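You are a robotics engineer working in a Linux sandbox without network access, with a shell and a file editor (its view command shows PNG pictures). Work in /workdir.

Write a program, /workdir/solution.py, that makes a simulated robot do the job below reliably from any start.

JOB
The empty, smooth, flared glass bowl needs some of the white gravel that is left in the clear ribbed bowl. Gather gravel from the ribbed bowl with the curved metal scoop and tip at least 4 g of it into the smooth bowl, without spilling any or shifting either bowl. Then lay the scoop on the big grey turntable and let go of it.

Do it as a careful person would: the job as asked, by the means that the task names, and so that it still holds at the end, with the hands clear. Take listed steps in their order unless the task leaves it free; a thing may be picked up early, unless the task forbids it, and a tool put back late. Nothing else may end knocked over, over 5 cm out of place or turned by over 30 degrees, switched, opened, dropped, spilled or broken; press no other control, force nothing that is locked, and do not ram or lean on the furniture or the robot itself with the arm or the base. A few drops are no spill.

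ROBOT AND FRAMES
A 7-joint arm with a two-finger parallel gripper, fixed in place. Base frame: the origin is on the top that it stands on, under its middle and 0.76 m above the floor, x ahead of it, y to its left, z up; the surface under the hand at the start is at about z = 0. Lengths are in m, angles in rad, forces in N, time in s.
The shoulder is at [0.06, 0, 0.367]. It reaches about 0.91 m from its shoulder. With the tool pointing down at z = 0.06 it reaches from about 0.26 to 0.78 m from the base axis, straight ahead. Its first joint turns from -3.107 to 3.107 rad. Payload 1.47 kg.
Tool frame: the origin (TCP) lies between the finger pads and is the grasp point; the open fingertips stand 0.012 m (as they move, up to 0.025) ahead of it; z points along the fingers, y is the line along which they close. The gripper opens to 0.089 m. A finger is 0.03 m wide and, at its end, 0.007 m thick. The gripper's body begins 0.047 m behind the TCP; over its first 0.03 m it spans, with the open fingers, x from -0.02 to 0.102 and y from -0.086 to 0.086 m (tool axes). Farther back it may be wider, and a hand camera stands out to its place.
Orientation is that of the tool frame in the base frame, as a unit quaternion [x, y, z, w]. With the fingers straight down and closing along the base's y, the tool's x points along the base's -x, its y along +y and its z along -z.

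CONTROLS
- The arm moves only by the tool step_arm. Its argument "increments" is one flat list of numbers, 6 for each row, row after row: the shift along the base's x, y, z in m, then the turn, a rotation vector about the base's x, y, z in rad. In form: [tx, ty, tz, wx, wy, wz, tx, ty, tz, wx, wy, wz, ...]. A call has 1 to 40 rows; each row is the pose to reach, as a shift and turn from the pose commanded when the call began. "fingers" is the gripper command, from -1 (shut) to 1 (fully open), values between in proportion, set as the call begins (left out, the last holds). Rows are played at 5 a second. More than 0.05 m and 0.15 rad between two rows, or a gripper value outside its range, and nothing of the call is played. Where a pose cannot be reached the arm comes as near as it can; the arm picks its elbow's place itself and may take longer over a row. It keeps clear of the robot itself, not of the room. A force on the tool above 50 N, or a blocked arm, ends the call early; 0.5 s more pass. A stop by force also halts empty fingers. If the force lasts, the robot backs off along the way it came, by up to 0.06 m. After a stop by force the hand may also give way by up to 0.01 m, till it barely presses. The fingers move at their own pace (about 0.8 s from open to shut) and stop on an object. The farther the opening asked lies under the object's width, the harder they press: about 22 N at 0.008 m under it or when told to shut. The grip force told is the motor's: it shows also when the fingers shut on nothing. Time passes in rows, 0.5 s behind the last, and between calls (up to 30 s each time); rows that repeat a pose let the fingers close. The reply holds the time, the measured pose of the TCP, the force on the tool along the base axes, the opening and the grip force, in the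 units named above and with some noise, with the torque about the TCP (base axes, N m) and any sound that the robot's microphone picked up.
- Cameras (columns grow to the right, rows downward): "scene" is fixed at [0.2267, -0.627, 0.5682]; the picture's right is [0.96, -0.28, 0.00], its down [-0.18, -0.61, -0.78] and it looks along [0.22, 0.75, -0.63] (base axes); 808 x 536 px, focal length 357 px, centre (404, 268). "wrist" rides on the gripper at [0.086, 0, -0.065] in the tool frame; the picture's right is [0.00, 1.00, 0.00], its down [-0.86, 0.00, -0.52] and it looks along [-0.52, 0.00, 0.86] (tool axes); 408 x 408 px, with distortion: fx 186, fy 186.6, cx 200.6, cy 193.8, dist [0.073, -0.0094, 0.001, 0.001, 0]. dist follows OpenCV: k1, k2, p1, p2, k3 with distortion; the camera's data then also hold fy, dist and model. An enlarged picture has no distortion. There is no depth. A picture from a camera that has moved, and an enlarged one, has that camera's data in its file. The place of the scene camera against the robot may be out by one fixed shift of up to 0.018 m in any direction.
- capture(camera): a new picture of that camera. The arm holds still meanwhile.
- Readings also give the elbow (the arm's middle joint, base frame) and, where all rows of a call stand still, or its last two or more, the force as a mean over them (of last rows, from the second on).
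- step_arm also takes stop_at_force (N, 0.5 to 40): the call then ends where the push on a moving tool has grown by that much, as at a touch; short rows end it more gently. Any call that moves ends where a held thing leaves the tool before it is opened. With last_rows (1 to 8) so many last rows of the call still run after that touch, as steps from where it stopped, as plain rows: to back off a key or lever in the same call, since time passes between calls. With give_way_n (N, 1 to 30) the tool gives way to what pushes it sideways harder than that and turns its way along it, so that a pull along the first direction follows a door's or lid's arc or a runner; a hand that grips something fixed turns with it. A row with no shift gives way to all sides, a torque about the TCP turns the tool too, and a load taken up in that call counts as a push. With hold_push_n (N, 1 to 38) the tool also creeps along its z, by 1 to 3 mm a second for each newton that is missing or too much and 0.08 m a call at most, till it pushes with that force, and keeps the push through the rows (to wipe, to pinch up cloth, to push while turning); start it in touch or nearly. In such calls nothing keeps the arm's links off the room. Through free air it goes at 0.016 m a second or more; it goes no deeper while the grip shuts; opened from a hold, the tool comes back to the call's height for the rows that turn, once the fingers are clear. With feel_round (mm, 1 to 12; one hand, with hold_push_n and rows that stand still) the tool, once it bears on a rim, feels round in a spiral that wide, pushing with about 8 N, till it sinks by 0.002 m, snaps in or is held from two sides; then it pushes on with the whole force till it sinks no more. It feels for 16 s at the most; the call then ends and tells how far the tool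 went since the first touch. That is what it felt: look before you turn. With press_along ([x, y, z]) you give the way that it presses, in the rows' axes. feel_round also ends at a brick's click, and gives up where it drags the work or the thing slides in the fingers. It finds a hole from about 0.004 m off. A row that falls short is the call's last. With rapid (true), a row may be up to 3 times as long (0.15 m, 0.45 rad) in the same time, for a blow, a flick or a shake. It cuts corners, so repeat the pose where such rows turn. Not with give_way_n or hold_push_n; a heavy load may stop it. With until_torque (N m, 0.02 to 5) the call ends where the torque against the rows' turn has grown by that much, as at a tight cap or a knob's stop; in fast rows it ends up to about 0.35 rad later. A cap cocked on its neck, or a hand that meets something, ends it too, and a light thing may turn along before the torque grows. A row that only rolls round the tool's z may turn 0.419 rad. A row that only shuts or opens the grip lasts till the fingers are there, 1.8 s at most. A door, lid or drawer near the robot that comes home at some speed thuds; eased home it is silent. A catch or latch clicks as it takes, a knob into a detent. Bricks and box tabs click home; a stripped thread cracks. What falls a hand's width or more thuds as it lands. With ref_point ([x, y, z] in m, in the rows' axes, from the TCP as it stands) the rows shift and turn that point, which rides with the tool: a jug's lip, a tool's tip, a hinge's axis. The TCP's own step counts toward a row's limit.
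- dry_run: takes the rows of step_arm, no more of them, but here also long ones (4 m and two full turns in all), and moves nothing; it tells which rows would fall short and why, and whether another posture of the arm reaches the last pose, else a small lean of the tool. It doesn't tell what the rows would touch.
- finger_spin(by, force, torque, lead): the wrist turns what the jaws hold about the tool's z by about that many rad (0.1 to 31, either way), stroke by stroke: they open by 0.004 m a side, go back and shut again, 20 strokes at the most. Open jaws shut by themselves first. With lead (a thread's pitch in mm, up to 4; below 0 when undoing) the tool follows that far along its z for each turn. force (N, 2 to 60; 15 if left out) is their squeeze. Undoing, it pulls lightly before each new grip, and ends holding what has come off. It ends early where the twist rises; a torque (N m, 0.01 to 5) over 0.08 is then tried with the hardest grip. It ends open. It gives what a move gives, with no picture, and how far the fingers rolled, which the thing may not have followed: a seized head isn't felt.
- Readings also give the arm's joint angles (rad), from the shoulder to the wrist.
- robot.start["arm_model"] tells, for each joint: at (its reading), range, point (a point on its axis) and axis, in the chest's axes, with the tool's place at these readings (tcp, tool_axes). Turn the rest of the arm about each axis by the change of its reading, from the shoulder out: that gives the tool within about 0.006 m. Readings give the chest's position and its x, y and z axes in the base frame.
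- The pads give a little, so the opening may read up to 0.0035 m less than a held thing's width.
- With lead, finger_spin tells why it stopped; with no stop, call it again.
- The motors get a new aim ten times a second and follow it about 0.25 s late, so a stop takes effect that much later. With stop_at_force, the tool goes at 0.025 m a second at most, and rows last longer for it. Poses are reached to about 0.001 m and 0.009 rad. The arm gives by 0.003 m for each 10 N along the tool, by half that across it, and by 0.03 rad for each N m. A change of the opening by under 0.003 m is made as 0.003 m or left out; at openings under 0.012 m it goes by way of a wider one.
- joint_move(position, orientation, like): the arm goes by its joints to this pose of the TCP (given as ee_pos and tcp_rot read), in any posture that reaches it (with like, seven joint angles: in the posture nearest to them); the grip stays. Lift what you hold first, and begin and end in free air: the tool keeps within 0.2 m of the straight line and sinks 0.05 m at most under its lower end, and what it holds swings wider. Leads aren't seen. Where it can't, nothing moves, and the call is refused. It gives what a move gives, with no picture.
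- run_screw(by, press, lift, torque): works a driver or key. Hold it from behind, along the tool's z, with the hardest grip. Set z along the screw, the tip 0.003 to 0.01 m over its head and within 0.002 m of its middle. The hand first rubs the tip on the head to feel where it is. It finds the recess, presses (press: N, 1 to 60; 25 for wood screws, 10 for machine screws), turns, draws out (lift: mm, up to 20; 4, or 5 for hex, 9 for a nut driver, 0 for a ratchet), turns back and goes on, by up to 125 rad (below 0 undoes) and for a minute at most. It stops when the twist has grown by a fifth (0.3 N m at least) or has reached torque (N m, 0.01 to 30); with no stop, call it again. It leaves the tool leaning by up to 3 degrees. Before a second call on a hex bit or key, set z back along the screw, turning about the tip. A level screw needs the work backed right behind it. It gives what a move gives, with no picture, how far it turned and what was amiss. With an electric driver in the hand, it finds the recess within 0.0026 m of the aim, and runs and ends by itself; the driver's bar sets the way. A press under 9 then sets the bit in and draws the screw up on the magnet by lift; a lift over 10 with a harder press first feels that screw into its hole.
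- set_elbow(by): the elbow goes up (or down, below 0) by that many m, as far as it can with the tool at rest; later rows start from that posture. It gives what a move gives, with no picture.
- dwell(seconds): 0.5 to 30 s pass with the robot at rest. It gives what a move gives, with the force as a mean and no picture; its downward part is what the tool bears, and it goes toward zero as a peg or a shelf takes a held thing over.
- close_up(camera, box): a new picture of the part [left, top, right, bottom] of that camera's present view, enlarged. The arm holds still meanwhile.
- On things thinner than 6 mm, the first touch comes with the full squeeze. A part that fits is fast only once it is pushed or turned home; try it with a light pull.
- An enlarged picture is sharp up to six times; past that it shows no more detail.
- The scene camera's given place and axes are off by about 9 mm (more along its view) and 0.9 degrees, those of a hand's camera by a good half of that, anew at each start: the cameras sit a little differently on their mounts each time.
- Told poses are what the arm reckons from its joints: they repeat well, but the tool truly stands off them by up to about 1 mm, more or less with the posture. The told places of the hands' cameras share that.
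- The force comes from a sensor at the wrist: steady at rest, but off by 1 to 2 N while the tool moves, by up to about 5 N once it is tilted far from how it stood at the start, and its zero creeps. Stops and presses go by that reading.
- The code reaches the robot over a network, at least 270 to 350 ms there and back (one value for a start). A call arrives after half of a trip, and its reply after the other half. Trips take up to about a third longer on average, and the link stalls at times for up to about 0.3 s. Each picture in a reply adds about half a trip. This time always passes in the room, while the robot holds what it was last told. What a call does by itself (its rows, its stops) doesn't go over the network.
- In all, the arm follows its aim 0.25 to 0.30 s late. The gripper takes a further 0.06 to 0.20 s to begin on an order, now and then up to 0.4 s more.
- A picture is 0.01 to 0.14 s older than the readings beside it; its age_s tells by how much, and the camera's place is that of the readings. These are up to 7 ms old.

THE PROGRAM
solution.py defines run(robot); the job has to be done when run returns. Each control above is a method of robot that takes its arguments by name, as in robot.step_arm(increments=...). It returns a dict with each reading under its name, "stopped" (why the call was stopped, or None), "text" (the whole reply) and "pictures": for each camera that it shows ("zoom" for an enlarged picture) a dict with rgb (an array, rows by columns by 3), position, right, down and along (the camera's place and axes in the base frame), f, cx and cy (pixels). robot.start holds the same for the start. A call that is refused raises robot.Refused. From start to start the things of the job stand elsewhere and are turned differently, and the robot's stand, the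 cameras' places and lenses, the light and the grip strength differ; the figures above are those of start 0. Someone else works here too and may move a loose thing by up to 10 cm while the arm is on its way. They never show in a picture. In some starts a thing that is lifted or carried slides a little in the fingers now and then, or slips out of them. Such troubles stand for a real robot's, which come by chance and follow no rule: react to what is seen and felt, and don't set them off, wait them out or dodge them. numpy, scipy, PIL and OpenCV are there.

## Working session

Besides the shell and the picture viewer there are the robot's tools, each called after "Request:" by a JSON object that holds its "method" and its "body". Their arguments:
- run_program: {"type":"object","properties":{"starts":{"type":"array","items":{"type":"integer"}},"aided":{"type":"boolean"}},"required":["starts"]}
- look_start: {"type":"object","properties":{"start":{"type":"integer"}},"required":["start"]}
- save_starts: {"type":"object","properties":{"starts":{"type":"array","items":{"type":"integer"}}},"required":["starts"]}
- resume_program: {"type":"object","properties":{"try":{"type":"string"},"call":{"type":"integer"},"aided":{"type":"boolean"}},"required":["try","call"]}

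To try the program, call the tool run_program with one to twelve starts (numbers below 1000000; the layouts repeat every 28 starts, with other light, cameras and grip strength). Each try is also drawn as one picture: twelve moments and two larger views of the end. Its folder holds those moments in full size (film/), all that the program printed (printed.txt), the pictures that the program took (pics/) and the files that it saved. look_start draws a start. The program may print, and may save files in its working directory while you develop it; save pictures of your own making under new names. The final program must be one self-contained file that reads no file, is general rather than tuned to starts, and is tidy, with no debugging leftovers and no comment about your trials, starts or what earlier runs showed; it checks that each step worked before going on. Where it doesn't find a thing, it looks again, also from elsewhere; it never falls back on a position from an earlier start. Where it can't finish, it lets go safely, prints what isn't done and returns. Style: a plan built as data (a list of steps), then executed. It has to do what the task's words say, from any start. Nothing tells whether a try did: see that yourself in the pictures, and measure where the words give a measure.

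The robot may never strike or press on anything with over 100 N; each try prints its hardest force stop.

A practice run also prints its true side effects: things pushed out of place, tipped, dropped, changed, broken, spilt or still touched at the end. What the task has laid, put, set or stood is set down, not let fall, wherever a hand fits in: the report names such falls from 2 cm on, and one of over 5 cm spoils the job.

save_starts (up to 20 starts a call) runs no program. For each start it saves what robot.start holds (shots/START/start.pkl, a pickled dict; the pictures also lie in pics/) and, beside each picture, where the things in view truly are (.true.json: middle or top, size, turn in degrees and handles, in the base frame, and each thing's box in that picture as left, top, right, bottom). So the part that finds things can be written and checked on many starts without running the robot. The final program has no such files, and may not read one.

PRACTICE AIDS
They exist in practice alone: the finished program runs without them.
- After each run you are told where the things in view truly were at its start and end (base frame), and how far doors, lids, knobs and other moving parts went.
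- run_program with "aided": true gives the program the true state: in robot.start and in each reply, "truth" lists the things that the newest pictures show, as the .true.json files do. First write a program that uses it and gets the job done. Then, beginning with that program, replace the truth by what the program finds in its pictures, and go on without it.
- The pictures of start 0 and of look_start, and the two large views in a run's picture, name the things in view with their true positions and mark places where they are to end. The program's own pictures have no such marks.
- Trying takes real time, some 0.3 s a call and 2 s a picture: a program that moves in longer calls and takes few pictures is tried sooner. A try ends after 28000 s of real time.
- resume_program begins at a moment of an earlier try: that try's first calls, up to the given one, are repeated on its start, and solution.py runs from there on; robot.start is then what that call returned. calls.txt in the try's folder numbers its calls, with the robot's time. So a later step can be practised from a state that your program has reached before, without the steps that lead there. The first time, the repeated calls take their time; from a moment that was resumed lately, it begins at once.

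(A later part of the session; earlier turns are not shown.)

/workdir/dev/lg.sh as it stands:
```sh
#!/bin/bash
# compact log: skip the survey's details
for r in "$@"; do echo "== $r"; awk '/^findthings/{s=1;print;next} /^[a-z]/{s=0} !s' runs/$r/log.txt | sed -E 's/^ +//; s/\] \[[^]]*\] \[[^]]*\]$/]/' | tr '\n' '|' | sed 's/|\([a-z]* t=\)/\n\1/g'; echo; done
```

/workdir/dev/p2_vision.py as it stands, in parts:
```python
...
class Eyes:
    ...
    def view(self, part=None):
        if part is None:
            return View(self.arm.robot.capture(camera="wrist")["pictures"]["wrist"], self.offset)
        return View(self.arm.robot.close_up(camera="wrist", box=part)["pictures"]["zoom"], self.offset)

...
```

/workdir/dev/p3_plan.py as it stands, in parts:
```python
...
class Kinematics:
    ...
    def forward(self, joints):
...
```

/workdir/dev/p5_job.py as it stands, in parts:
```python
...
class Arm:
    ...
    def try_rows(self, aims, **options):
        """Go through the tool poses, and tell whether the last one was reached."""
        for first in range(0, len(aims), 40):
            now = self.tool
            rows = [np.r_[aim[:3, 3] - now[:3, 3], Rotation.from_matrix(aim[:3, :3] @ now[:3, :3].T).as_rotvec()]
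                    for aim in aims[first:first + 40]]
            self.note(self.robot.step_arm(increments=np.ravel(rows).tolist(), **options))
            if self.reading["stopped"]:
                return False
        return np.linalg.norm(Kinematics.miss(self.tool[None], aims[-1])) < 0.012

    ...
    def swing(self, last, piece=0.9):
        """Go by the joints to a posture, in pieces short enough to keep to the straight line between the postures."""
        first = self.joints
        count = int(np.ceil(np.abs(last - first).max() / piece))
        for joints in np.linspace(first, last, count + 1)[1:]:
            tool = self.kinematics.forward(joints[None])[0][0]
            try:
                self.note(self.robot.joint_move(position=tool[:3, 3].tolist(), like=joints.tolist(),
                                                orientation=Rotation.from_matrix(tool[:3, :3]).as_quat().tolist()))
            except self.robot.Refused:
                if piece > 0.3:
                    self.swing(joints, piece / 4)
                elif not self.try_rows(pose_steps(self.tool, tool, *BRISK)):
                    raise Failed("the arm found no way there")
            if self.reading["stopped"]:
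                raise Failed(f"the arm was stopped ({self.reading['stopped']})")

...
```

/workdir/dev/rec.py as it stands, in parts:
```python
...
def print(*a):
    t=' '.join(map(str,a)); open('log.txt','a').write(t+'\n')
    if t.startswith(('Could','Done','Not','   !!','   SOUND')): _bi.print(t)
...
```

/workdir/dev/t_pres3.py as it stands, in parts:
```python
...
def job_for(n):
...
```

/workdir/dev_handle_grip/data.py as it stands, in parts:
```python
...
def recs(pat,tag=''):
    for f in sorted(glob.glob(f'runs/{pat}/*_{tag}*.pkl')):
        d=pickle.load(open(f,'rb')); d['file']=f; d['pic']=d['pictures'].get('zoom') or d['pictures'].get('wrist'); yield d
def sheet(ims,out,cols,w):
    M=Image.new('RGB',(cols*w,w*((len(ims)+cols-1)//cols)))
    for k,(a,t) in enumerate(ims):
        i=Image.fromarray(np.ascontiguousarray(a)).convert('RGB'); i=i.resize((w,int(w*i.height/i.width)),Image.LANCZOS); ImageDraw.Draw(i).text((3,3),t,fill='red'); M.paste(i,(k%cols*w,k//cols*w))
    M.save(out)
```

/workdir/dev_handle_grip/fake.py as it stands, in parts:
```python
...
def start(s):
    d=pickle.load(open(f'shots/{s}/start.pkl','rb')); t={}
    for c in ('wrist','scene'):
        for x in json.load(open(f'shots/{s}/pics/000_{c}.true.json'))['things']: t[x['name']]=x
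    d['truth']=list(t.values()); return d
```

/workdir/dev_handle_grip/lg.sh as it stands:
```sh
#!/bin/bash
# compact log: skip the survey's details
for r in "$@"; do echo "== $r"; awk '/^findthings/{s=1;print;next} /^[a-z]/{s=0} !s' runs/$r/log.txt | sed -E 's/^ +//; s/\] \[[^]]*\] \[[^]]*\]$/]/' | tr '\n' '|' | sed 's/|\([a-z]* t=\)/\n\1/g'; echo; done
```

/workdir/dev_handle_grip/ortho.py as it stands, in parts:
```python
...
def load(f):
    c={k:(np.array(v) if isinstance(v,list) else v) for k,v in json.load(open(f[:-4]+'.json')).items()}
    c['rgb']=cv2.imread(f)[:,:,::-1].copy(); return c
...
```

View /workdir/runs/030_start57/film.png

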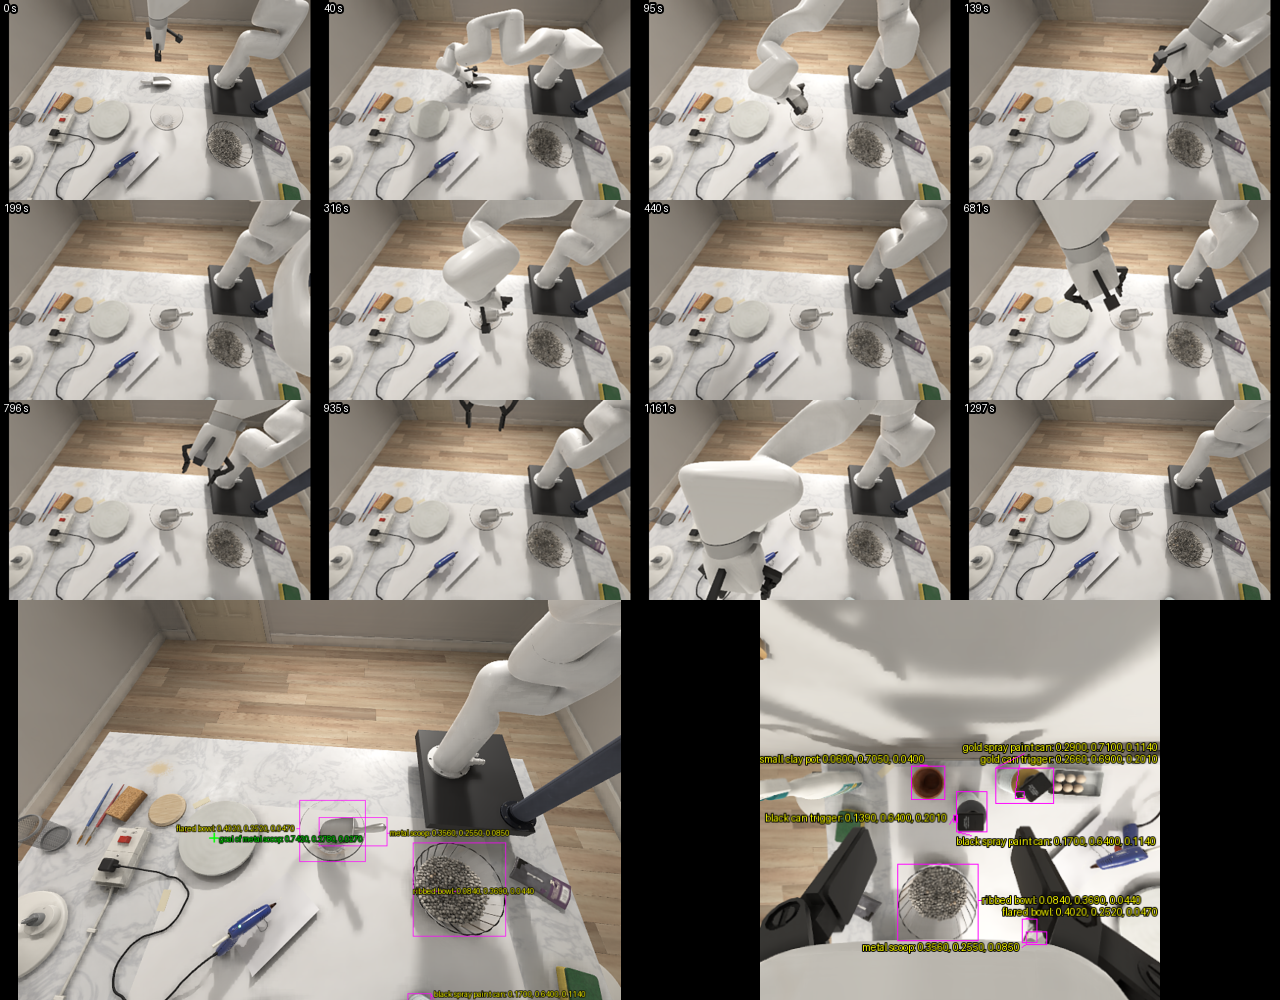

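```bash
cd /workdir; ls -ld --time-style=full-iso runs/030* runs/029* | awk '{print $7,$9}'; ls -l --time-style=full-iso runs/030_start56/001* runs/030_start56/log.txt runs/030_start58/001* runs/030_start58/log.txt | awk '{print $7,$9}'; for s in 67 68 77 80 58; do dev/lg.sh 030_start$s | grep -E '^(==|gather|tip|lay|check)' | sed -E 's/#[0-9]+ (ribbed|smooth|turnta) r0.13//g' | cut -c1-520; done; grep -v '^      #' runs/022_start52/printed.txt | head -40; cat runs/020_start52/printed.txt | cut -c1-150 | head -30
```

```text
03:12:31.845616673 runs/029_start39
03:12:17.385616226 runs/029_start40
03:11:19.005614421 runs/029_start45
03:18:35.609627920 runs/029_start49
03:10:27.841612839 runs/029_start52
03:19:15.073629140 runs/029_start55
04:23:31.577748379 runs/030_start56
05:27:21.929866809 runs/030_start57
03:57:19.397699769 runs/030_start58
03:57:10.925699507 runs/030_start67
03:57:57.553700949 runs/030_start68
03:53:14.265692190 runs/030_start73
03:57:26.597699992 runs/030_start77
03:57:41.465700451 runs/030_start80
03:50:49.421324905 runs/030_start56/001_start.pkl
04:23:06.647245176 runs/030_start56/log.txt
03:50:59.245451857 runs/030_start58/001_start.pkl
03:57:01.844373531 runs/030_start58/log.txt
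== 030_start67
gather t=78.2|route ease 0.39 [[-60.0, 48.0, -45.0], [-120.0, -4.0, 0.0], [-126.0, 45.0, 0.0]]|#15 slide [ -1.7  -2.1  -2.3  -0.4 -15.3] a0.88 gap 0.0719| [3 a0.87 v0.71 gnan]|route ease 0.17 [[-60.0, 48.0, -45.0], [-120.0, -4.0, 0.0], [-126.0, 45.0, 0.0]]|#16 slide [ -1.9  -2.2  -2.3  -0.1 -14.8] a0.86 gap 0.0719| [1 a0.94 v0.25 g0.211]|#17 slide [ -2.1  -2.4  -3.   -0.4 -15.8] a0.64 gap 0.0719|count_load -> 20
tip t=108.3|route ease 1.00 [[-20.0, -4.0, 0.0], [-14.0, 37.0, 26.0]]|#18 slide [ -2.1  -2.6  -3.1  -0.4 -14.5] a0.68 gap 0.0719| [6 a0.68 v0.54]|route ease 1.00 [[-14.0, 37.0, 26.0]]|#19 slide [ -2.1  -2.5  -4.1  -0.4 -14.3] a0.65 gap 0.0719| [2 a0.92 v0.45]|#20 slide [ -2.2  -2.4  -2.6  -0.4 -14.8] a0.88 gap 0.0719|count_load -> 0
layscoop t=129.8|route ease 1.27 [[-150.0, 0.0, 0.0]]|#21 slide [ -1.5  -2.7  -3.5  -1.  -21.1] a0.86 gap 0.07| [6 a0.76 v0.40 gnan]|stop: row 6: the force on the tool changed by [1.0, -0.3, 0.6] z 0.0508 scoopz 0.051 t 143.6
checkscoop t=150.9|#24 scoop r0.13 [4/-2 a0.73 v1.00]|Done: about 27 g of gravel show in the smooth bowl, and the scoop lies on the turntable.
== 030_start68
gather t=88.5|route ease 1.10 [[-75.0, 54.0, -38.0], [-115.0, -4.0, 0.0], [-121.0, 45.0, 0.0]]|#18 slide [ -1.9  -2.7  -3.   -0.4 -17.4] a0.87 gap 0.071| [3 a0.94 v0.54 gnan]|route ease 0.76 [[-75.0, 54.0, -38.0], [-115.0, -4.0, 0.0], [-121.0, 45.0, 0.0]]|#19 slide [ -2.   -2.8  -3.2  -0.6 -16.9] a0.86 gap 0.071| [2 a0.91 v0.24 g0.226]|#20 slide [ -1.6  -3.3  -4.   -0.3 -21.7] a0.69 gap 0.0699|count_load -> 13
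tip t=119.9|route ease 0.58 [[-116.0, -4.0, 0.0], [-122.0, 45.0, 0.0]]|#21 slide [ -1.3  -3.1  -3.8  -0.6 -21.2] a0.74 gap 0.0699| [6 a0.64 v0.53]|route ease 0.58 [[-122.0, 45.0, 0.0]]|#22 slide [ -1.4  -3.7  -4.3  -0.4 -22.8] a0.72 gap 0.0688| [3 a0.67 v0.36]|#23 slide [ -2.1  -3.5  -4.9  -0.9 -23.5] a0.76 gap 0.0688|count_load -> 0
layscoop t=141.0|route ease 1.21 [[-105.0, 0.0, 0.0]]|#24 slide [ -0.1  -4.3  -6.4  -1.3 -30. ] a0.83 gap 0.0659| [2 a0.71 v0.38 gnan]|stop: row 6: the force on the tool changed by [0.2, -0.4, 0.9] z 0.0513 scoopz 0.056 t 152.3
checkscoop t=158.1|#27 scoop r0.13 [3/0 a0.81 v1.00]|Done: about 26 g of gravel show in the smooth bowl, and the scoop lies on the turntable.
== 030_start77
gather t=60.4|route ease 0.77 [[-15.0, 54.0, -38.0], [-75.0, -4.0, 0.0], [-81.0, 45.0, 0.0]]|#12 slide [-2.1 -1.2 -0.9 -1.5 -9.9] a0.84 gap 0.073| [6 a0.87 v0.65 gnan]|route ease 0.60 [[-15.0, 54.0, -38.0], [-75.0, -4.0, 0.0], [-81.0, 45.0, 0.0]]|#13 slide [ -2.2  -1.3  -1.   -1.4 -10. ] a0.87 gap 0.073| [5 a0.96 v0.25 g0.204]|#14 slide [ -2.6  -1.6   0.   -0.6 -11.7] a0.70 gap 0.073|count_load -> 17
tip t=90.2|route ease 1.00 [[-74.0, -4.0, 0.0], [-80.0, 45.0, 0.0]]|#15 slide [-3.  -1.7  0.4 -2.4 -7.2] a0.76 gap 0.073| [2 a0.68 v0.51]|route ease 1.00 [[-81.0, 45.0, 0.0]]|#16 slide [-2.6 -1.6  0.8 -2.1 -8.2] a0.78 gap 0.073| [2 a0.85 v0.47]|#17 slide [ -2.9  -1.1   0.5  -1.5 -11.3] a0.78 gap 0.0726|count_load -> 0
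layscoop t=112.3|route ease 1.47 [[-45.0, 0.0, 0.0]]|#18 slide [ -2.6  -1.4   0.7  -1.5 -10.7] a0.89 gap 0.0726| [1 a0.67 v0.41 gnan]|stop: row 6: the force on the tool changed by [-0.6, 0.0, 0.1] z 0.0524 scoopz 0.048 t 126.7
checkscoop t=134.3|#21 scoop r0.13 [1/0 a0.71 v1.00]|Done: about 20 g of gravel show in the smooth bowl, and the scoop lies on the turntable.
== 030_start80
gather t=38.4|route ease 0.38 [[-15.0, 48.0, -45.0], [-75.0, -4.0, 0.0], [-81.0, 45.0, 0.0]]|#10 slide [ -0.4  -1.3  -0.8   0.2 -11.1] a0.90 gap 0.0733| [1 a0.92 v0.51 gnan]|route ease 0.42 [[-15.0, 48.0, -45.0], [-75.0, -4.0, 0.0], [-81.0, 45.0, 0.0]]|#11 slide [ -1.9  -1.3  -1.6   0.2 -10.7] a0.90 gap 0.0733| [4 a0.84 v0.22 g0.215]|#12 slide [ -2.7  -1.9  -1.4   0.4 -10.2] a0.67 gap 0.073|count_load -> 19
tip t=71.0|route ease 0.85 [[-15.0, -4.0, 0.0], [-21.0, 37.0, -26.0]]|#13 slide [ -2.2  -1.9  -1.2  -0.  -10.3] a0.70 gap 0.073| [9 a0.38 v0.37]|route ease 0.96 [[-21.0, 37.0, -26.0]]|#14 slide [ -1.9  -1.6  -0.7   0.5 -11.2] a0.76 gap 0.073| [2 a0.90 v0.26]|#15 slide [ -2.4  -1.7  -1.    0.5 -11. ] a0.80 gap 0.073|count_load -> 0
layscoop t=91.9|route ease 1.49 [[-60.0, 0.0, 0.0]]|#16 slide [-2.4 -1.9 -1.2  0.3 -9.6] a0.83 gap 0.073| [1 a0.71 v0.42 gnan]|stop: row 6: the force on the tool changed by [0.1, 0.4, -0.9] z 0.0523 scoopz 0.048 t 107.7
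checkscoop t=117.1|#19 scoop r0.13 [2/-1 a0.80 v1.00]|Done: about 27 g of gravel show in the smooth bowl, and the scoop lies on the turntable.
== 030_start58
gather t=44.1|route ease 1.00 [[120.0, 66.0, 0.0], [140.0, -4.0, 0.0], [140.0, 45.0, 0.0]]|#12 slide [ -0.6  -1.6  -1.2  -0.2 -10.6] a0.71 gap 0.0727| [0 a0.90 v0.68 gnan]|route ease 1.00 [[120.0, 66.0, 0.0], [140.0, -4.0, 0.0], [140.0, 45.0, 0.0]]|#13 slide [ -0.6  -1.8  -2.3  -0.7 -10.2] a0.89 gap 0.0727| [1 a0.97 v0.36 g0.224]|#14 slide [ -1.2  -1.8  -0.2  -0.6 -12.2] a0.73 gap 0.0725|count_load -> 9
tip t=76.1|route ease 1.00 [[119.0, -4.0, 0.0], [125.0, 45.0, 0.0]]|#15 slide [ -1.5  -1.8  -0.6  -1.3 -12. ] a0.86 gap 0.0725| [2 a0.67 v0.52] [98 a0.27 v0.35]|route ease 1.00 [[125.0, 45.0, 0.0]]|#16 slide [ -0.4  -1.7  -0.3  -1.5 -11.9] a0.85 gap 0.0725| [2 a0.85 v0.46]|#17 slide [ -0.1  -1.7   0.2  -1.3 -12.3] a0.91 gap 0.0725|count_load -> 0
layscoop t=98.4|route ease 1.12 [[45.0, 0.0, 0.0]]|#18 slide [ -1.2  -1.5   0.5  -0.8 -13.9] a0.90 gap 0.072| [1 a0.71 v0.41 gnan]|stop: row 6: the force on the tool changed by [0.0, -1.1, 0.5] z 0.0522 scoopz 0.047 t 111.8
checkscoop t=119.0|#21 scoop r0.13 [2/-2 a0.74 v1.00]|Done: about 16 g of gravel show in the smooth bowl, and the scoop lies on the turntable.
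30
closed t 9.2 gap 0.0728 F 21.9 h [-57.3   1.9 -31.5] c [-2.1  0.1  4.7] ang 56.7 tilt 1 None
6 t 30.1 gap 0.0728 F 21.6 h [-57.2   1.5 -31.6] c [-2.4  0.6  4.6] ang 56.5 tilt 0 None
7 t 33.0 gap 0.0728 F 21.8 h [-57.1   2.2 -30.9] c [-1.7  0.3  4.9] ang 57.1 tilt 1 None
10 t 41.1 gap 0.0728 F 21.8 h [-56.8   1.1 -30.8] c [-2.8 -0.   4.9] ang 56.5 tilt 0 None
11 t 43.8 gap 0.0715 F 19.2 h [-57.2   1.4 -32. ] c [-2.   0.6  3.6] ang 57.2 tilt 4 None
12 t 46.5 gap 0.0704 F 17.1 h [-57.2   0.7 -29.9] c [-2.1  2.1  6.3] ang 56.7 tilt 9 None
15 t 54.9 gap 0.0669 F 21.5 h [-55.1  -0.  -31.7] c [0.6 2.1 2.7] ang 58.4 tilt 19 None
weight [0.5, 0.0, -0.9]
lies {'name': 'metal scoop', 'centre': [0.26, 0.289, 0.021], 'size': [0.219, 0.075, 0.041], 'yaw': 19.0, 'tilt': 0, 'foot_top_z': [0.0, 0.041], 'handles': [[0.321, 0.312, 0.025]]}
55
closed t 74.0 gap 0.0715 F 22.4 h [-44.6  -1.1 -50.6] c [-4.6  0.6  0.9] ang 37.8 tilt 8 None
1 t 81.8 gap 0.0715 F 21.7 h [-44.4  -0.9 -51.3] c [-4.  -0.2  0.3] ang 38.1 tilt 7 None
2 t 84.7 gap 0.0715 F 21.6 h [-44.5  -0.8 -50.7] c [-3.9  0.9  0.4] ang 38.5 tilt 8 None
7 t 98.2 gap 0.0715 F 21.6 h [-43.9  -0.4 -51. ] c [-4.4  1.1  0.9] ang 37.3 tilt 7 None
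8 t 101.1 gap 0.0715 F 21.6 h [-44.4   0.  -51.4] c [-4.3  1.3  0.4] ang 37.7 tilt 8 None
10 t 106.8 gap 0.0715 F 21.6 h [-44.5  -0.3 -50.8] c [-3.7  1.4  1.3] ang 38.0 tilt 7 None
11 t 109.7 gap 0.0715 F 21.6 h [-43.4  -0.7 -50.8] c [-3.4  0.3  1.1] ang 37.6 tilt 8 None
13 t 115.5 gap 0.0715 F 21.8 h [-44.3  -1.  -50.1] c [-4.  -0.5  1.6] ang 37.9 tilt 7 None
weight [0.5, -0.2, -0.9]
lies {'name': 'metal scoop', 'centre': [0.258, 0.292, 0.021], 'size': [0.219, 0.075, 0.041], 'yaw': 17.0, 'tilt': 0, 'foot_top_z': [0.0, 0.041], 'handles': [[0.321, 0.312, 0.025]]}
45
closed t 139.5 gap 0.0728 F 21.6 h [-47.2   0.8 -44.5] c [-3.  -0.   4.9] ang 41.8 tilt 1 None
2 t 150.1 gap 0.0723 F 21.2 h [-45.9  -0.  -44.8] c [-2.  -0.3  4.3] ang 41.8 tilt 1 None
5 t 158.5 gap 0.0715 F 18.7 h [-45.8   0.4 -43.8] c [-0.7  1.1  3.8] ang 43.5 tilt 5 None
10 t 172.7 gap 0.0715 F 19.3 h [-45.9   0.7 -44.4] c [-1.1  0.5  3.9] ang 42.8 tilt 4 None
11 t 175.7 gap 0.0707 F 17.6 h [-45.5   0.2 -45. ] c [-0.5  1.4  2.7] ang 43.4 tilt 7 None
weight [0.7, -0.2, -0.8]
lies {'name': 'metal scoop', 'centre': [0.256, 0.295, 0.021], 'size': [0.219, 0.075, 0.041], 'yaw': 15.0, 'tilt': 0, 'foot_top_z': [0.0, 0.041], 'handles': [[0.318, 0.313, 0.025]]}
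55
closed t 205.9 gap 0.0715 F 21.9 h [-44.5   0.  -50.6] c [-4.4  0.3  0.9] ang 38.0 tilt 7 None
0 t 210.7 gap 0.0707 F 20.1 h [-44.4  -0.3 -50.9] c [-3.9  1.4  1.3] ang 37.9 tilt 10 None
1 t 213.7 gap 0.0707 F 19.6 h [-44.5   0.3 -50. ] c [-3.   1.9  1.3] ang 38.9 tilt 9 None
2 t 216.3 gap 0.0707 F 20.1 h [-44.5  -0.7 -50.4] c [-3.8  0.9  1.6] ang 38.1 tilt 10 None
5 t 224.8 gap 0.0707 F 20.0 h [-44.1  -0.3 -50.1] c [-3.1  1.2  1.7] ang 38.3 tilt 9 None
6 t 227.8 gap 0.0707 F 20.2 h [-44.3   0.  -51.2] c [-4.   1.5  1.1] ang 37.6 tilt 10 None
8 t 233.1 gap 0.0696 F 18.2 h [-43.2   0.1 -50.7] c [-3.1  1.2  0.6] ang 37.9 tilt 13 None
14 t 251.2 gap 0.0669 F 21.1 h [-44.3   0.5 -48.9] c [-2.8  2.4  2.6] ang 38.8 tilt 20 None
15 t 254.1 gap 0.0656 F 18.1 h [-44.    1.9 -49.9] c [-2.5  3.6  1.5] ang 38.9 tilt 24 None
weight [0.5, -0.4, -1.0]
neck35
Traceback (most recent call last):
  File "solution.py", line 1334, in run
    print(name); take(job,h); wander(job,14); put(job)
                 ~~~~^^^^^^^
  File "solution.py", line 1318, in take
    job.reach_for_scoop(hold); job.arm.close(hold); job.arm.holding=None; report(job,'closed')
    ~~~~~~~~~~~~~~~~~~~^^^^^^
  File "solution.py", line 1101, in reach_for_scoop
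    self.arm.along([self.scoop_key(level, ahead)], hold.grip, STEADY, stop_at_force=8, fingers=finger_command(opening))
    ~~~~~~~~~~~~~~^^^^^^^^^^^^^^^^^^^^^^^^^^^^^^^^^^^^^^^^^^^^^^^^^^^^^^^^^^^^^^^^^^^^^^^^^^^^^^^^^^^^^^^^^^^^^^^^^^^^^
  File "solution.py", line 917, in along
    raise Failed(f"the arm stopped short ({self.reading['stopped'] or 'out of reach'})")
<run_path>.Failed: the arm stopped short (stopped in row 3: the force on the tool changed by as much as was asked; the commanded pose now lies on the 
```

```bash
cd /workdir; grep -E 'slide|^[a-z]+ t=|Could|stop' runs/018_start52/log.txt | head -40 | cut -c1-140; echo; cut -c1-150 runs/019_start52/printed.txt | head -50; echo; grep -E 'slide|^[a-z]+ t=|Could|stop' runs/018_start49/log.txt | head -30 | cut -c1-140; cat dev/fit_scoop.py | head -30
```

```text
findthings t=0.0
presentscoop t=7.6
takescoop t=7.6
      #9 slide [-3.1  2.9  2.8  0.5 -9.8] a0.78 gap 0.0203
gather t=40.0
      #10 slide [-3.5 -3.9  5.8  0.6 -6.4] a0.73 gap 0.016
      #13 slide [-4.9  0.4  6.9 -3.9 -8.5] a0.58 gap 0.0157
tip t=75.2
   stop: row 20: the held thing left the tool; t [-0.1, -0.3, -0.3] z 0.1808 scoopz 0.052 t 81.0
Could not tip the gravel into the smooth bowl: the scoop has left the fingers.
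findthings t=85.8
presentscoop t=89.6
takescoop t=89.6
      #18 slide [-0.2  0.3 -1.5 -1.9 16.6] a0.90 gap 0.0221
gather t=117.2
      #19 slide [-5.4  4.   0.3 -0.4 20.3] a0.64 gap 0.0192
      #22 slide [-4.7 -1.4  9.6 -0.9 17.7] a0.53 gap 0.0173
tip t=150.6
   stop: row 17: the held thing left the tool; t [0.1, -0.2, -0.1] z 0.1805 scoopz 0.087 t 156.0
Could not tip the gravel into the smooth bowl: the scoop has left the fingers.
findthings t=160.8
Could not find the things: not seen: scoop.
findthings t=237.5
Could not find the things: not seen: scoop.
findthings t=317.7
Could not find the things: not seen: scoop.
findthings t=396.4
Could not find the things: not seen: scoop.
findthings t=475.6
Could not find the things: not seen: scoop.
findthings t=567.1
Could not find the things: not seen: scoop.
findthings t=657.2
Could not find the things: not seen: scoop.
findthings t=741.0
Could not find the things: not seen: scoop.
findthings t=823.4
Could not find the things: not seen: scoop.
findthings t=904.7
Could not find the things: not seen: scoop.

closed t 13.1 gap 0.0728 F 21.7 h [-57.7   1.3 -26.1] c [-3.   0.6 10.2] ang 56.5 tilt 0 None
lifted t 15.3 gap 0.0728 F 21.7 h [-59.3   1.9 -25.7] c [-4.2  0.3 10.7] ang 56.5 tilt 0 None
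0 t 18.1 gap 0.0728 F 22.0 h [-58.    1.5 -25.4] c [-3.2  0.8 11. ] ang 56.4 tilt 0 None
1 t 21.1 gap 0.0728 F 21.9 h [-58.6   0.7 -26.2] c [-3.9  0.  10.1] ang 56.5 tilt 0 None
2 t 23.8 gap 0.0728 F 21.7 h [-57.2   1.1 -26. ] c [-3.3  0.1  9.9] ang 56.4 tilt 0 None
3 t 26.6 gap 0.0728 F 21.3 h [-57.7   1.3 -26.3] c [-3.   0.6 10. ] ang 56.4 tilt 0 None
4 t 29.3 gap 0.0715 F 18.9 h [-58.    1.5 -27.6] c [-2.9  1.   8. ] ang 57.1 tilt 6 None
5 t 32.2 gap 0.0715 F 19.5 h [-57.8   1.9 -27.4] c [-2.4  1.3  7.9] ang 57.4 tilt 5 None
6 t 35.0 gap 0.0715 F 18.9 h [-56.9   2.1 -26.9] c [-1.6  1.   8.5] ang 57.4 tilt 5 None
7 t 37.6 gap 0.0707 F 17.8 h [-57.8   0.4 -25.9] c [-1.4  1.1  8.8] ang 58.5 tilt 9 None
8 t 40.3 gap 0.0704 F 21.4 h [-57.6   1.5 -25.7] c [-0.9  2.2  8.5] ang 58.9 tilt 9 None
9 t 43.0 gap 0.0704 F 21.4 h [-57.3   1.3 -26.1] c [-1.4  1.6  7.4] ang 59.1 tilt 9 None
10 t 45.9 gap 0.0704 F 21.2 h [-57.1   1.  -25.9] c [-2.   2.2  8.3] ang 58.2 tilt 9 None
11 t 48.9 gap 0.0696 F 19.3 h [-56.6   1.4 -26.7] c [-1.   2.5  6.7] ang 59.1 tilt 12 None
12 t 51.9 gap 0.0696 F 19.8 h [-57.4   1.6 -26.9] c [-1.5  2.   6.6] ang 59.1 tilt 12 None
13 t 54.8 gap 0.0696 F 19.3 h [-57.2   1.3 -27. ] c [-0.5  1.9  7. ] ang 59.1 tilt 12 None
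14 t 57.5 gap 0.0696 F 19.4 h [-56.7   0.8 -26.6] c [-1.   2.   6.7] ang 59.1 tilt 12 None
15 t 60.2 gap 0.0696 F 19.3 h [-57.2   1.1 -27. ] c [-0.4  1.7  6.8] ang 59.2 tilt 12 None
16 t 62.9 gap 0.0696 F 19.4 h [-57.4   0.8 -26.3] c [-0.9  2.3  7.3] ang 59.2 tilt 12 None
17 t 65.7 gap 0.0696 F 19.1 h [-57.3   1.3 -27.3] c [-0.6  1.7  6.8] ang 59.0 tilt 12 None
18 t 68.4 gap 0.0696 F 18.7 h [-56.8   0.7 -26. ] c [-0.9  1.8  6.8] ang 59.6 tilt 12 None
19 t 71.2 gap 0.0696 F 19.3 h [-57.1   1.  -27. ] c [-0.6  2.4  6.7] ang 59.2 tilt 12 None

findthings t=0.0
presentscoop t=9.2
takescoop t=45.6
      #11 slide [ -0.6  -0.2  -0.8   1.4 -12.1] a0.92 gap 0.0216
   stop: row 6: the held thing left the tool; th [-0.5, 0.0, -0.2] z 0.1999 scoopz 0.021 t 68.4
Could not take the scoop: the scoop has left the fingers.
findthings t=73.3
presentscoop t=76.7
takescoop t=76.7
      #16 slide [-0.5  0.5 -0.8 -1.8 16.3] a0.92 gap 0.0216
   stop: row 6: the held thing left the tool; th [-0.3, 0.2, -0.4] z 0.2 scoopz 0.024 t 104.8
Could not take the scoop: the scoop has left the fingers.
findthings t=109.3
presentscoop t=112.8
takescoop t=141.4
      #23 slide [-0.8  0.8 -0.9 -2.7 17. ] a0.88 gap 0.0216
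gather t=163.9
      #24 slide [-1.6  1.   2.1 -2.8 17.5] a0.90 gap 0.0216
      #27 slide [-1.8  0.6  2.  -2.5 17.5] a0.80 gap 0.0216
tip t=200.4
      #28 slide [-4.4 -0.4 16.1 -1.4 19.1] a0.77 gap 0.0172
      #31 slide [-4.9  0.5 15.1 -2.6 24.4] a0.70 gap 0.016
measure t=229.3
layscoop t=232.2
   stop: ing left the tool; the commanded pose i [0.4, -6.7, 2.3] z 0.3804 scoopz 0.027 t 235.2
Could not lay the scoop on the turntable: the scoop has left the fingers.
findthings t=239.4
presentscoop t=364.4
takescoop t=364.4
Could not take the scoop: there is no clear way.
import sys; sys.path.insert(0,'dev'); from t_cal import *
from scipy.optimize import minimize
def model(p):
    half=np.array([[p[0],p[1],p[2]],[.03,p[3],p[4]],[.06,p[5],p[6]],[.08,p[7],p[8]],[.094,p[9],p[10]],[p[11],.012,p[12]],[p[13],0,p[14]]])
    def cut(c,n):
        c=np.array(c); P=np.concatenate([np.linspace(a,b,k,endpoint=False) for a,b,k in zip(c,c[1:],n)]+[c[-1:]]); return np.stack([P[:-1],P[1:]],1)
    rim=cut(half,[9,6,4,3,3,2]); blade=np.concatenate([rim,rim*[1,-1,1],cut([half[0],half[0]*[1,-1,1]],[14])])-[0,0,.025]
    h=cut([[-.027,p[15],0],[-.05,p[16],0],[-.08,p[17],0],[-.1,p[18],0],[-.1065,.007,0],[-.1095,0,0]],[4,6,4,1,1])
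    return blade,np.concatenate([h,h*[1,-1,1]])
def outl(t,M):
    b,h=M; t=np.atleast_2d(t); F=pose(turn(2,t[:,2]),np.c_[t[:,:2],0*t[:,0]+.025]); G=F@pose(turn(0,t[:,3]),np.zeros(3))
    return np.concatenate([carry_points(G[:,None],b),carry_points(F[:,None],h)],1)
p=np.array([-.0205,.036,.035,.0375,.035,.037,.032,.034,.025,.026,.015,.105,.007,.1095,.004,.008,.008,.011,.011])
D=[]
for run in ('015_start11','015_start17','015_start6','015_start26','012_start20','012_start1'):
    o=camera_offset(next(recs(run,'survey'))['pic'])[0]
    for d in list(recs(run,'scoop'))[:-1]+list(recs(run,'sscoop')):
        t=d['known']['metal scoop']; az=rad(t['yaw'])+np.pi; m=np.array(t['handles'][0][:2])+.0655*heading(az)
        D.append(dict(d=d,o=o,true=np.r_[m,az],t=np.r_[m,az,0.18 if t['tilt']<10 else -.18],tilt=t['tilt'],hz=t['handles'][0][2]))
for bias in (0.0,0.003):
  for it in range(3):
    M=model(p)
    for e in D:
        v=e['v']=View(e['d']['pic'],e['o']-[0,0,bias]); e['f']=edge_field(v.grey,1.1,.015)
        e['t'],e['s']=v.settle(lambda t:outl(t,M),np.r_[e['true'],0],[.003,.003,.03,.15],.6)
    G=[e for e in D if e['s']>.45]
    def cost(x): M=model(p+x*.001); return -np.mean([e['v'].agreement(e['f'],outl(e['t'],M))[0] for e in G])+2e-4*(x@x)
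    r=minimize(cost,np.zeros(len(p)),method='Powell',options=dict(maxfev=500,xtol=.1)); p=p+r.x*.001
    print(bias,len(G),len(D),round(r.fun,3),(p*1e3).round(1).tolist())
  for e in D:
```

```bash
cd /workdir; awk '{printf "%s:%s(%.1f) ", $1,$4,$2-p; p=$2} END{print ""}' runs/030_start58/calls.txt | sed 's/step_arm/S/g; s/joint_move/J/g; s/capture/C/g; s/close_up/Z/g'; grep -E '^[a-z]+ t=' runs/030_start58/log.txt | tr '\n' ' '; echo;  awk '{printf "%s:%s(%.1f) ", $1,$4,$2-p; p=$2} END{print ""}' runs/030_start57/calls.txt | sed 's/step_arm/S/g; s/joint_move/J/g; s/capture/C/g; s/close_up/Z/g' | cut -c1-560; sed -n '22,46p' runs/030_start58/calls.txt | tr '\n' ';'; python3 - <<'EOF'
import sys; sys.path.insert(0,'dev'); from lib import *
ims=[(d['pic']['rgb'],d['file'][5:]) for d in recs('030_start57') if 10<=int(d['file'].split('/')[-1][:3])<=17]
sheet(ims,'/tmp/s1.png',4,408)
EOF
```

```text
1:S(2.0) 2:J(2.0) 3:J(2.0) 4:J(1.9) 5:C(0.4) 6:Z(1.5) 7:Z(1.2) 8:Z(3.7) 9:J(3.1) 10:C(0.3) 11:J(2.5) 12:J(2.4) 13:C(0.3) 14:Z(1.1) 15:J(2.5) 16:J(2.0) 17:C(0.4) 18:S(4.6) 19:C(0.4) 20:S(4.2) 21:S(2.0) 22:C(0.3) 23:S(3.3) 24:J(3.4) 25:J(2.1) 26:J(2.2) 27:J(2.0) 28:C(0.3) 29:S(4.1) 30:C(0.4) 31:S(5.6) 32:S(2.8) 33:S(4.8) 34:S(4.3) 35:Z(0.3) 36:S(6.3) 37:C(0.4) 38:S(4.9) 39:C(0.3) 40:S(7.7) 41:Z(0.3) 42:S(2.1) 43:J(3.0) 44:J(2.6) 45:J(1.8) 46:S(2.0) 47:C(0.4) 48:S(3.6) 49:S(1.4) 50:S(2.4) 51:J(1.7) 52:J(1.7) 53:C(0.4) 54:Z(0.9) 55:J(2.1) 56:J(2.4) 57:C(0.4) 
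findthings t=0.0 presentscoop t=23.0 takescoop t=23.0 gather t=44.1 tip t=76.1 layscoop t=98.4 measure t=115.6 checkscoop t=119.0 end t= 124.8 
1:S(1.7) 2:J(1.8) 3:J(1.9) 4:J(1.8) 5:J(1.9) 6:C(0.4) 7:Z(1.6) 8:Z(1.3) 9:Z(3.6) 10:J(2.4) 11:C(0.5) 12:J(2.4) 13:J(1.6) 14:C(0.4) 15:Z(1.0) 16:J(2.5) 17:J(2.3) 18:J(2.0) 19:C(0.4) 20:S(3.7) 21:C(0.4) 22:S(4.0) 23:S(2.0) 24:C(0.4) 25:S(3.2) 26:J(2.7) 27:J(2.0) 28:J(2.0) 29:J(1.9) 30:J(1.8) 31:J(1.9) 32:J(1.7) 33:C(0.4) 34:S(4.2) 35:C(0.4) 36:S(5.6) 37:S(2.9) 38:S(5.4) 39:S(4.3) 40:Z(0.4) 41:S(6.8) 42:C(0.3) 43:S(5.2) 44:C(0.4) 45:S(7.1) 46:S(1.5) 47:S(1.5) 48:S(1.7) 49:J(1.8) 50:J(1.7) 51:C(0.4) 52:J(5.5) 53:C(0.4) 54:Z(3.2) 55:J(2.8) 56:C(0.3) 57:J(5.0)
22 40.8 s capture;23 44.1 s step_arm;24 47.5 s joint_move;25 49.6 s joint_move;26 51.8 s joint_move;27 53.8 s joint_move;28 54.1 s capture;29 58.2 s step_arm;30 58.6 s capture;31 64.2 s step_arm;32 67.0 s step_arm;33 71.8 s step_arm;34 76.1 s step_arm;35 76.4 s close_up;36 82.7 s step_arm;37 83.1 s capture;38 88.0 s step_arm;39 88.3 s capture;40 96.0 s step_arm;41 96.3 s close_up;42 98.4 s step_arm;43 101.4 s joint_move;44 104.0 s joint_move;45 105.8 s joint_move;46 107.8 s step_arm;
```

View /tmp/s1.png

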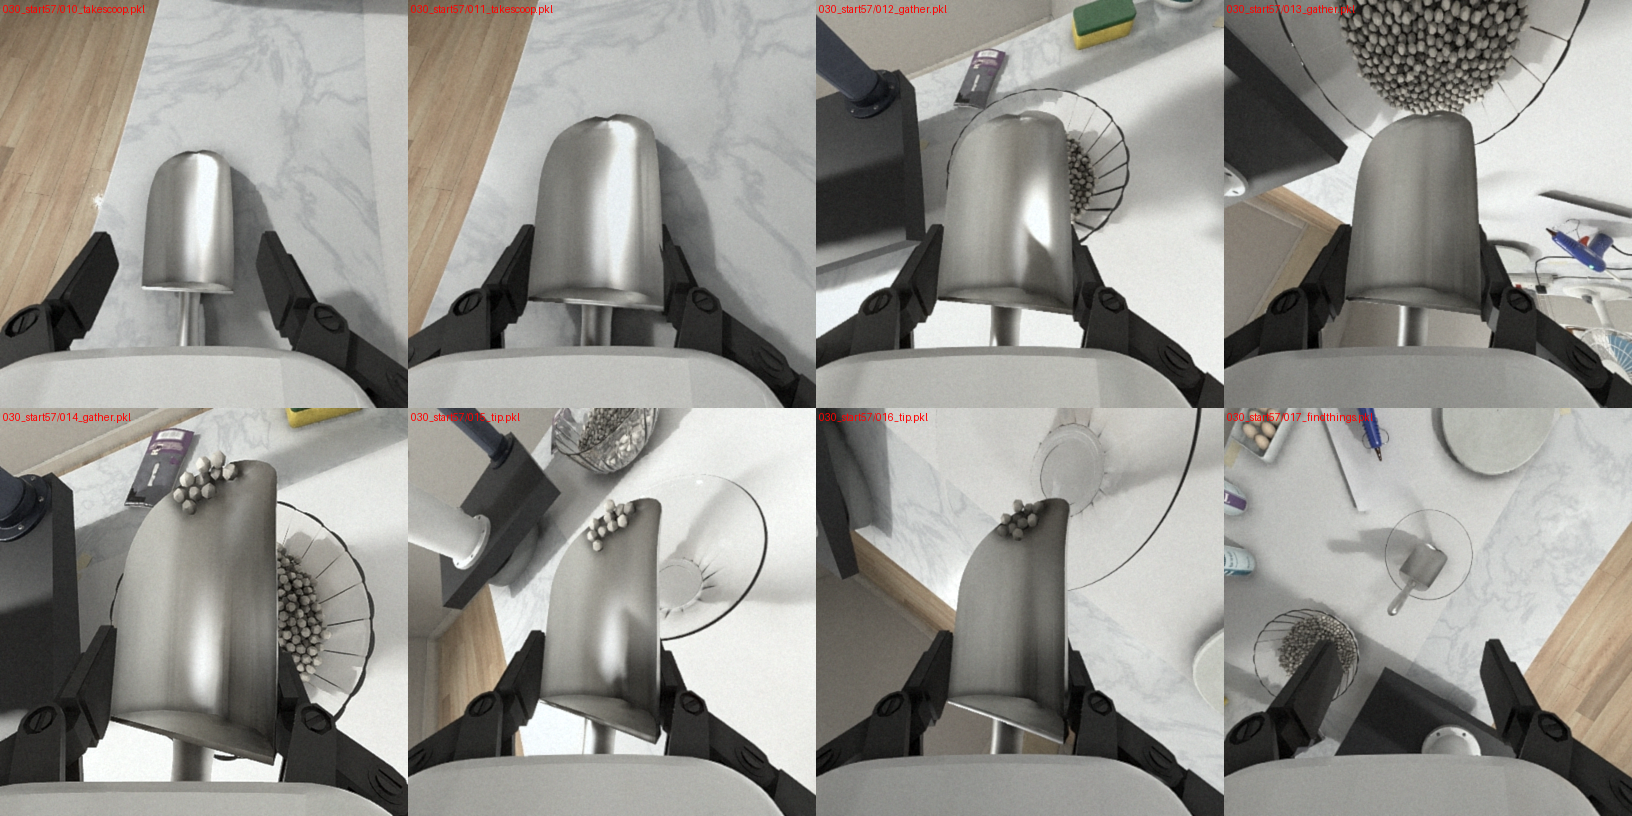

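```bash
cd /workdir; cat dev/t_far.py; cat dev/t_clear.py; python3 - <<'EOF'
import sys; sys.path.insert(0,'dev'); from t_pres3 import *
j=job_for(17); K=j.kinematics; print(j.places); print(K.low,K.high)
for q4 in np.arange(0,1.3,.1):
    T,p,a=K.forward(np.array([[0,.5,0,q4,0,0,0]])); print(round(q4,1),np.linalg.norm(p[0,5]-p[0,1]).round(4),end=' | ')
print(); print(p[0].round(3),T[0].round(3))
d=rec('030_start73',15); print(d['places'],d['slide'])
st=rec('030_start73',1) if 0 else pickle.load(open('runs/030_start73/001_start.pkl','rb')); print(st['chest position'],st['arm_model']['point'][1], pickle.load(open('shots/17/start.pkl','rb'))['chest position'])
EOF
```

```text
import sys,time; sys.path.insert(0,'dev'); import fake; from t_clear import *
def thing(rep,name):
    for t in rep['truth']:
        if t['name']==name: return t
for s in map(int,sys.argv[2:]):
    st=fake.start(s); K=Kinematics(st); q0=np.array(st['joint angles'])
    pl={RIBBED:np.array(thing(st,'ribbed bowl')['centre'][:2]),FLARED:np.array(thing(st,'flared bowl')['centre'][:2]),TURNTABLE:np.array(thing(st,'turntable')['top'][:2])}
    room=Room(pl,st['pictures']['scene']['position']); out=[]
    for roll in eval(sys.argv[1]):
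        G=grip_of(roll); t=time.time()
        R=routes_from(K,room,G,[carry_key(pl[RIBBED],a) for a in AZIMUTHS],q0)
        for leg in (stroke_through(pl[RIBBED],0),go_over(pl[FLARED],np.arange(-120,121,20)),tip_into(pl[FLARED])):
            R=extend_routes(K,room,R,leg)
        if R:
            k=R[0].legs[0]; f=min(clear(carry_points(T,FT)).min() for T in key_steps(k,G,.01,.05))
        out.append('%d: %s'%(roll,R and '%.2f %s f%d'%(R[0].ease,np.degrees(k[2,3:]).round(),f*1e3)))
    print(s,' | '.join(out),'%.1fs'%(time.time()-t),flush=True)
import sys; sys.path.insert(0,'dev')
exec(''.join(open(f'dev/{n}.py').read() for n in ('p1_geom','p3_plan','p4_legs','p2_vision')))
rimx=[-0.02,0.03,0.06,0.08,0.094,0.1075,0.1107]; rimy=[.0353,.037,.0373,.0363,.031,.012,0]; rimz=np.array([.008,.0103,.0066,-.0007,-.0074,-.014,-.018])+.025
P=[]
for x in np.r_[np.arange(-.02,.08,.005),np.arange(.08,.1108,.002)]:
    w,h=np.interp(x,rimx,rimy),np.interp(x,rimx,rimz); zb=np.interp(x,[-.02,.08,.1107],[0,0.001,.007])
    for a in np.linspace(-1,1,21):
        y=w*np.sin(a*np.pi/2); f=(1-np.sqrt(1-(y/.0375)**2))/max(1-np.sqrt(1-(w/.0375)**2),1e-6); P.append([x,y,zb+(h-zb)*f])
BL=np.array(P)-SCOOP_LIP
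FT=np.array([[x*k,s*y,z] for x in(-.015,0,.015) for s in(-1,1) for z,y,k in((.017,.042,1),(.008,.044,1),(0,.046,1),(-.01,.046,1),(-.02,.046,1),(-.028,.054,1),(-.04,.07,.6),(-.05,.08,.6))])
def clear(p):
    r=np.linalg.norm(p[...,:2],axis=-1); z=p[...,2]
    ring=np.hypot(r-.1055,z-.086)-.002
    sph=.107-np.hypot(r,z-.113)
    return np.where((z<.086)&(r<.108),np.minimum(sph,ring),ring)
def grip_of(roll,left=0):
    return np.linalg.inv(axis_in_tool(np.array([[0,.002*np.sign(roll),rad(-1.5),0,rad(roll)]]))[0]@rolled(-rad(left))@LIP_FROM_AXIS)
def report(keys,rolls,n=3):
    for i in range(2,len(keys)-2):
        out=[]
        for t in np.arange(n)/n:
            T=key_pose(keys[i]+(keys[i+1]-keys[i])*t); p=carry_points(T,BL); c=clear(p); j=c.argmin(); f=[clear(carry_points(T@grip_of(r),FT)).min()*1e3 for r in rolls]
            out.append('%3d(x%4d y%3d) z%3d f%s'%(c[j]*1e3,BL[j,0]*1e3,BL[j,1]*1e3,p[:,2].min()*1e3,' '.join('%3d'%x for x in f)))
        print(i,' | '.join(out))
if __name__=='__main__':
    for cost,keys in stroke_through(np.zeros(2),0)(np.zeros(6)):
        print(np.degrees(keys[1][4:]).round()); 
        if keys[1][5]>=0: report(np.vstack([np.zeros(6),keys]),(-18,-11,11,18))
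{Thing(name='ribbed bowl', radius=0.107, height=0.087, sure=0.65, near=0.72, grain=(0.025, 1.0)): array([0.815, 0.417]), Thing(name='turntable', radius=0.118, height=0.027, sure=0.68, near=0.62, grain=(0.0, 0.015)): array([0.414, 0.021]), Thing(name='smooth bowl', radius=0.089, height=0.093, sure=0.8, near=0.66, grain=None): array([0.633, 0.22 ]), Thing(name='scoop', radius=0.11, height=0.035, sure=0.77, near=0.69, grain=None): array([0.28040711, 0.34570693, 4.31096325])}
[-3.05433 -2.02458 -3.05433 -0.05236 -3.05433 -1.65806 -3.05433] [3.05433 2.05949 3.05433 3.15905 3.05433 3.10669 3.05433]
0.0 0.636 | 0.1 0.6416 | 0.2 0.6456 | 0.3 0.648 | 0.4 0.6488 | 0.5 0.648 | 0.6 0.6456 | 0.7 0.6416 | 0.8 0.636 | 0.9 0.6288 | 1.0 0.62 | 1.1 0.6097 | 1.2 0.5979 | 
[[0.06  0.    0.367]
 [0.06  0.    0.367]
 [0.201 0.    0.624]
 [0.247 0.    0.599]
 [0.596 0.    0.632]
 [0.596 0.    0.632]
 [0.702 0.    0.694]] [[ 0.129  0.     0.992  0.851]
 [-0.    -1.     0.     0.   ]
 [ 0.992 -0.    -0.129  0.675]
 [ 0.     0.     0.     1.   ]]
{'ribbed bowl': array([0.81638809, 0.41897117]), 'turntable': array([0.41531923, 0.02535635]), 'smooth bowl': array([0.63549562, 0.22292078]), 'scoop': array([0.24442478, 0.28103103, 4.29717449])} [-1.34331217e-04 -2.01577840e-03 -2.82727097e-02  9.39923712e-03
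 -1.74785888e-01]
[-0.0, -0.0002, 0.367] [0.06, 0.0, 0.0] [0.0001, 0.0, 0.3669]
```

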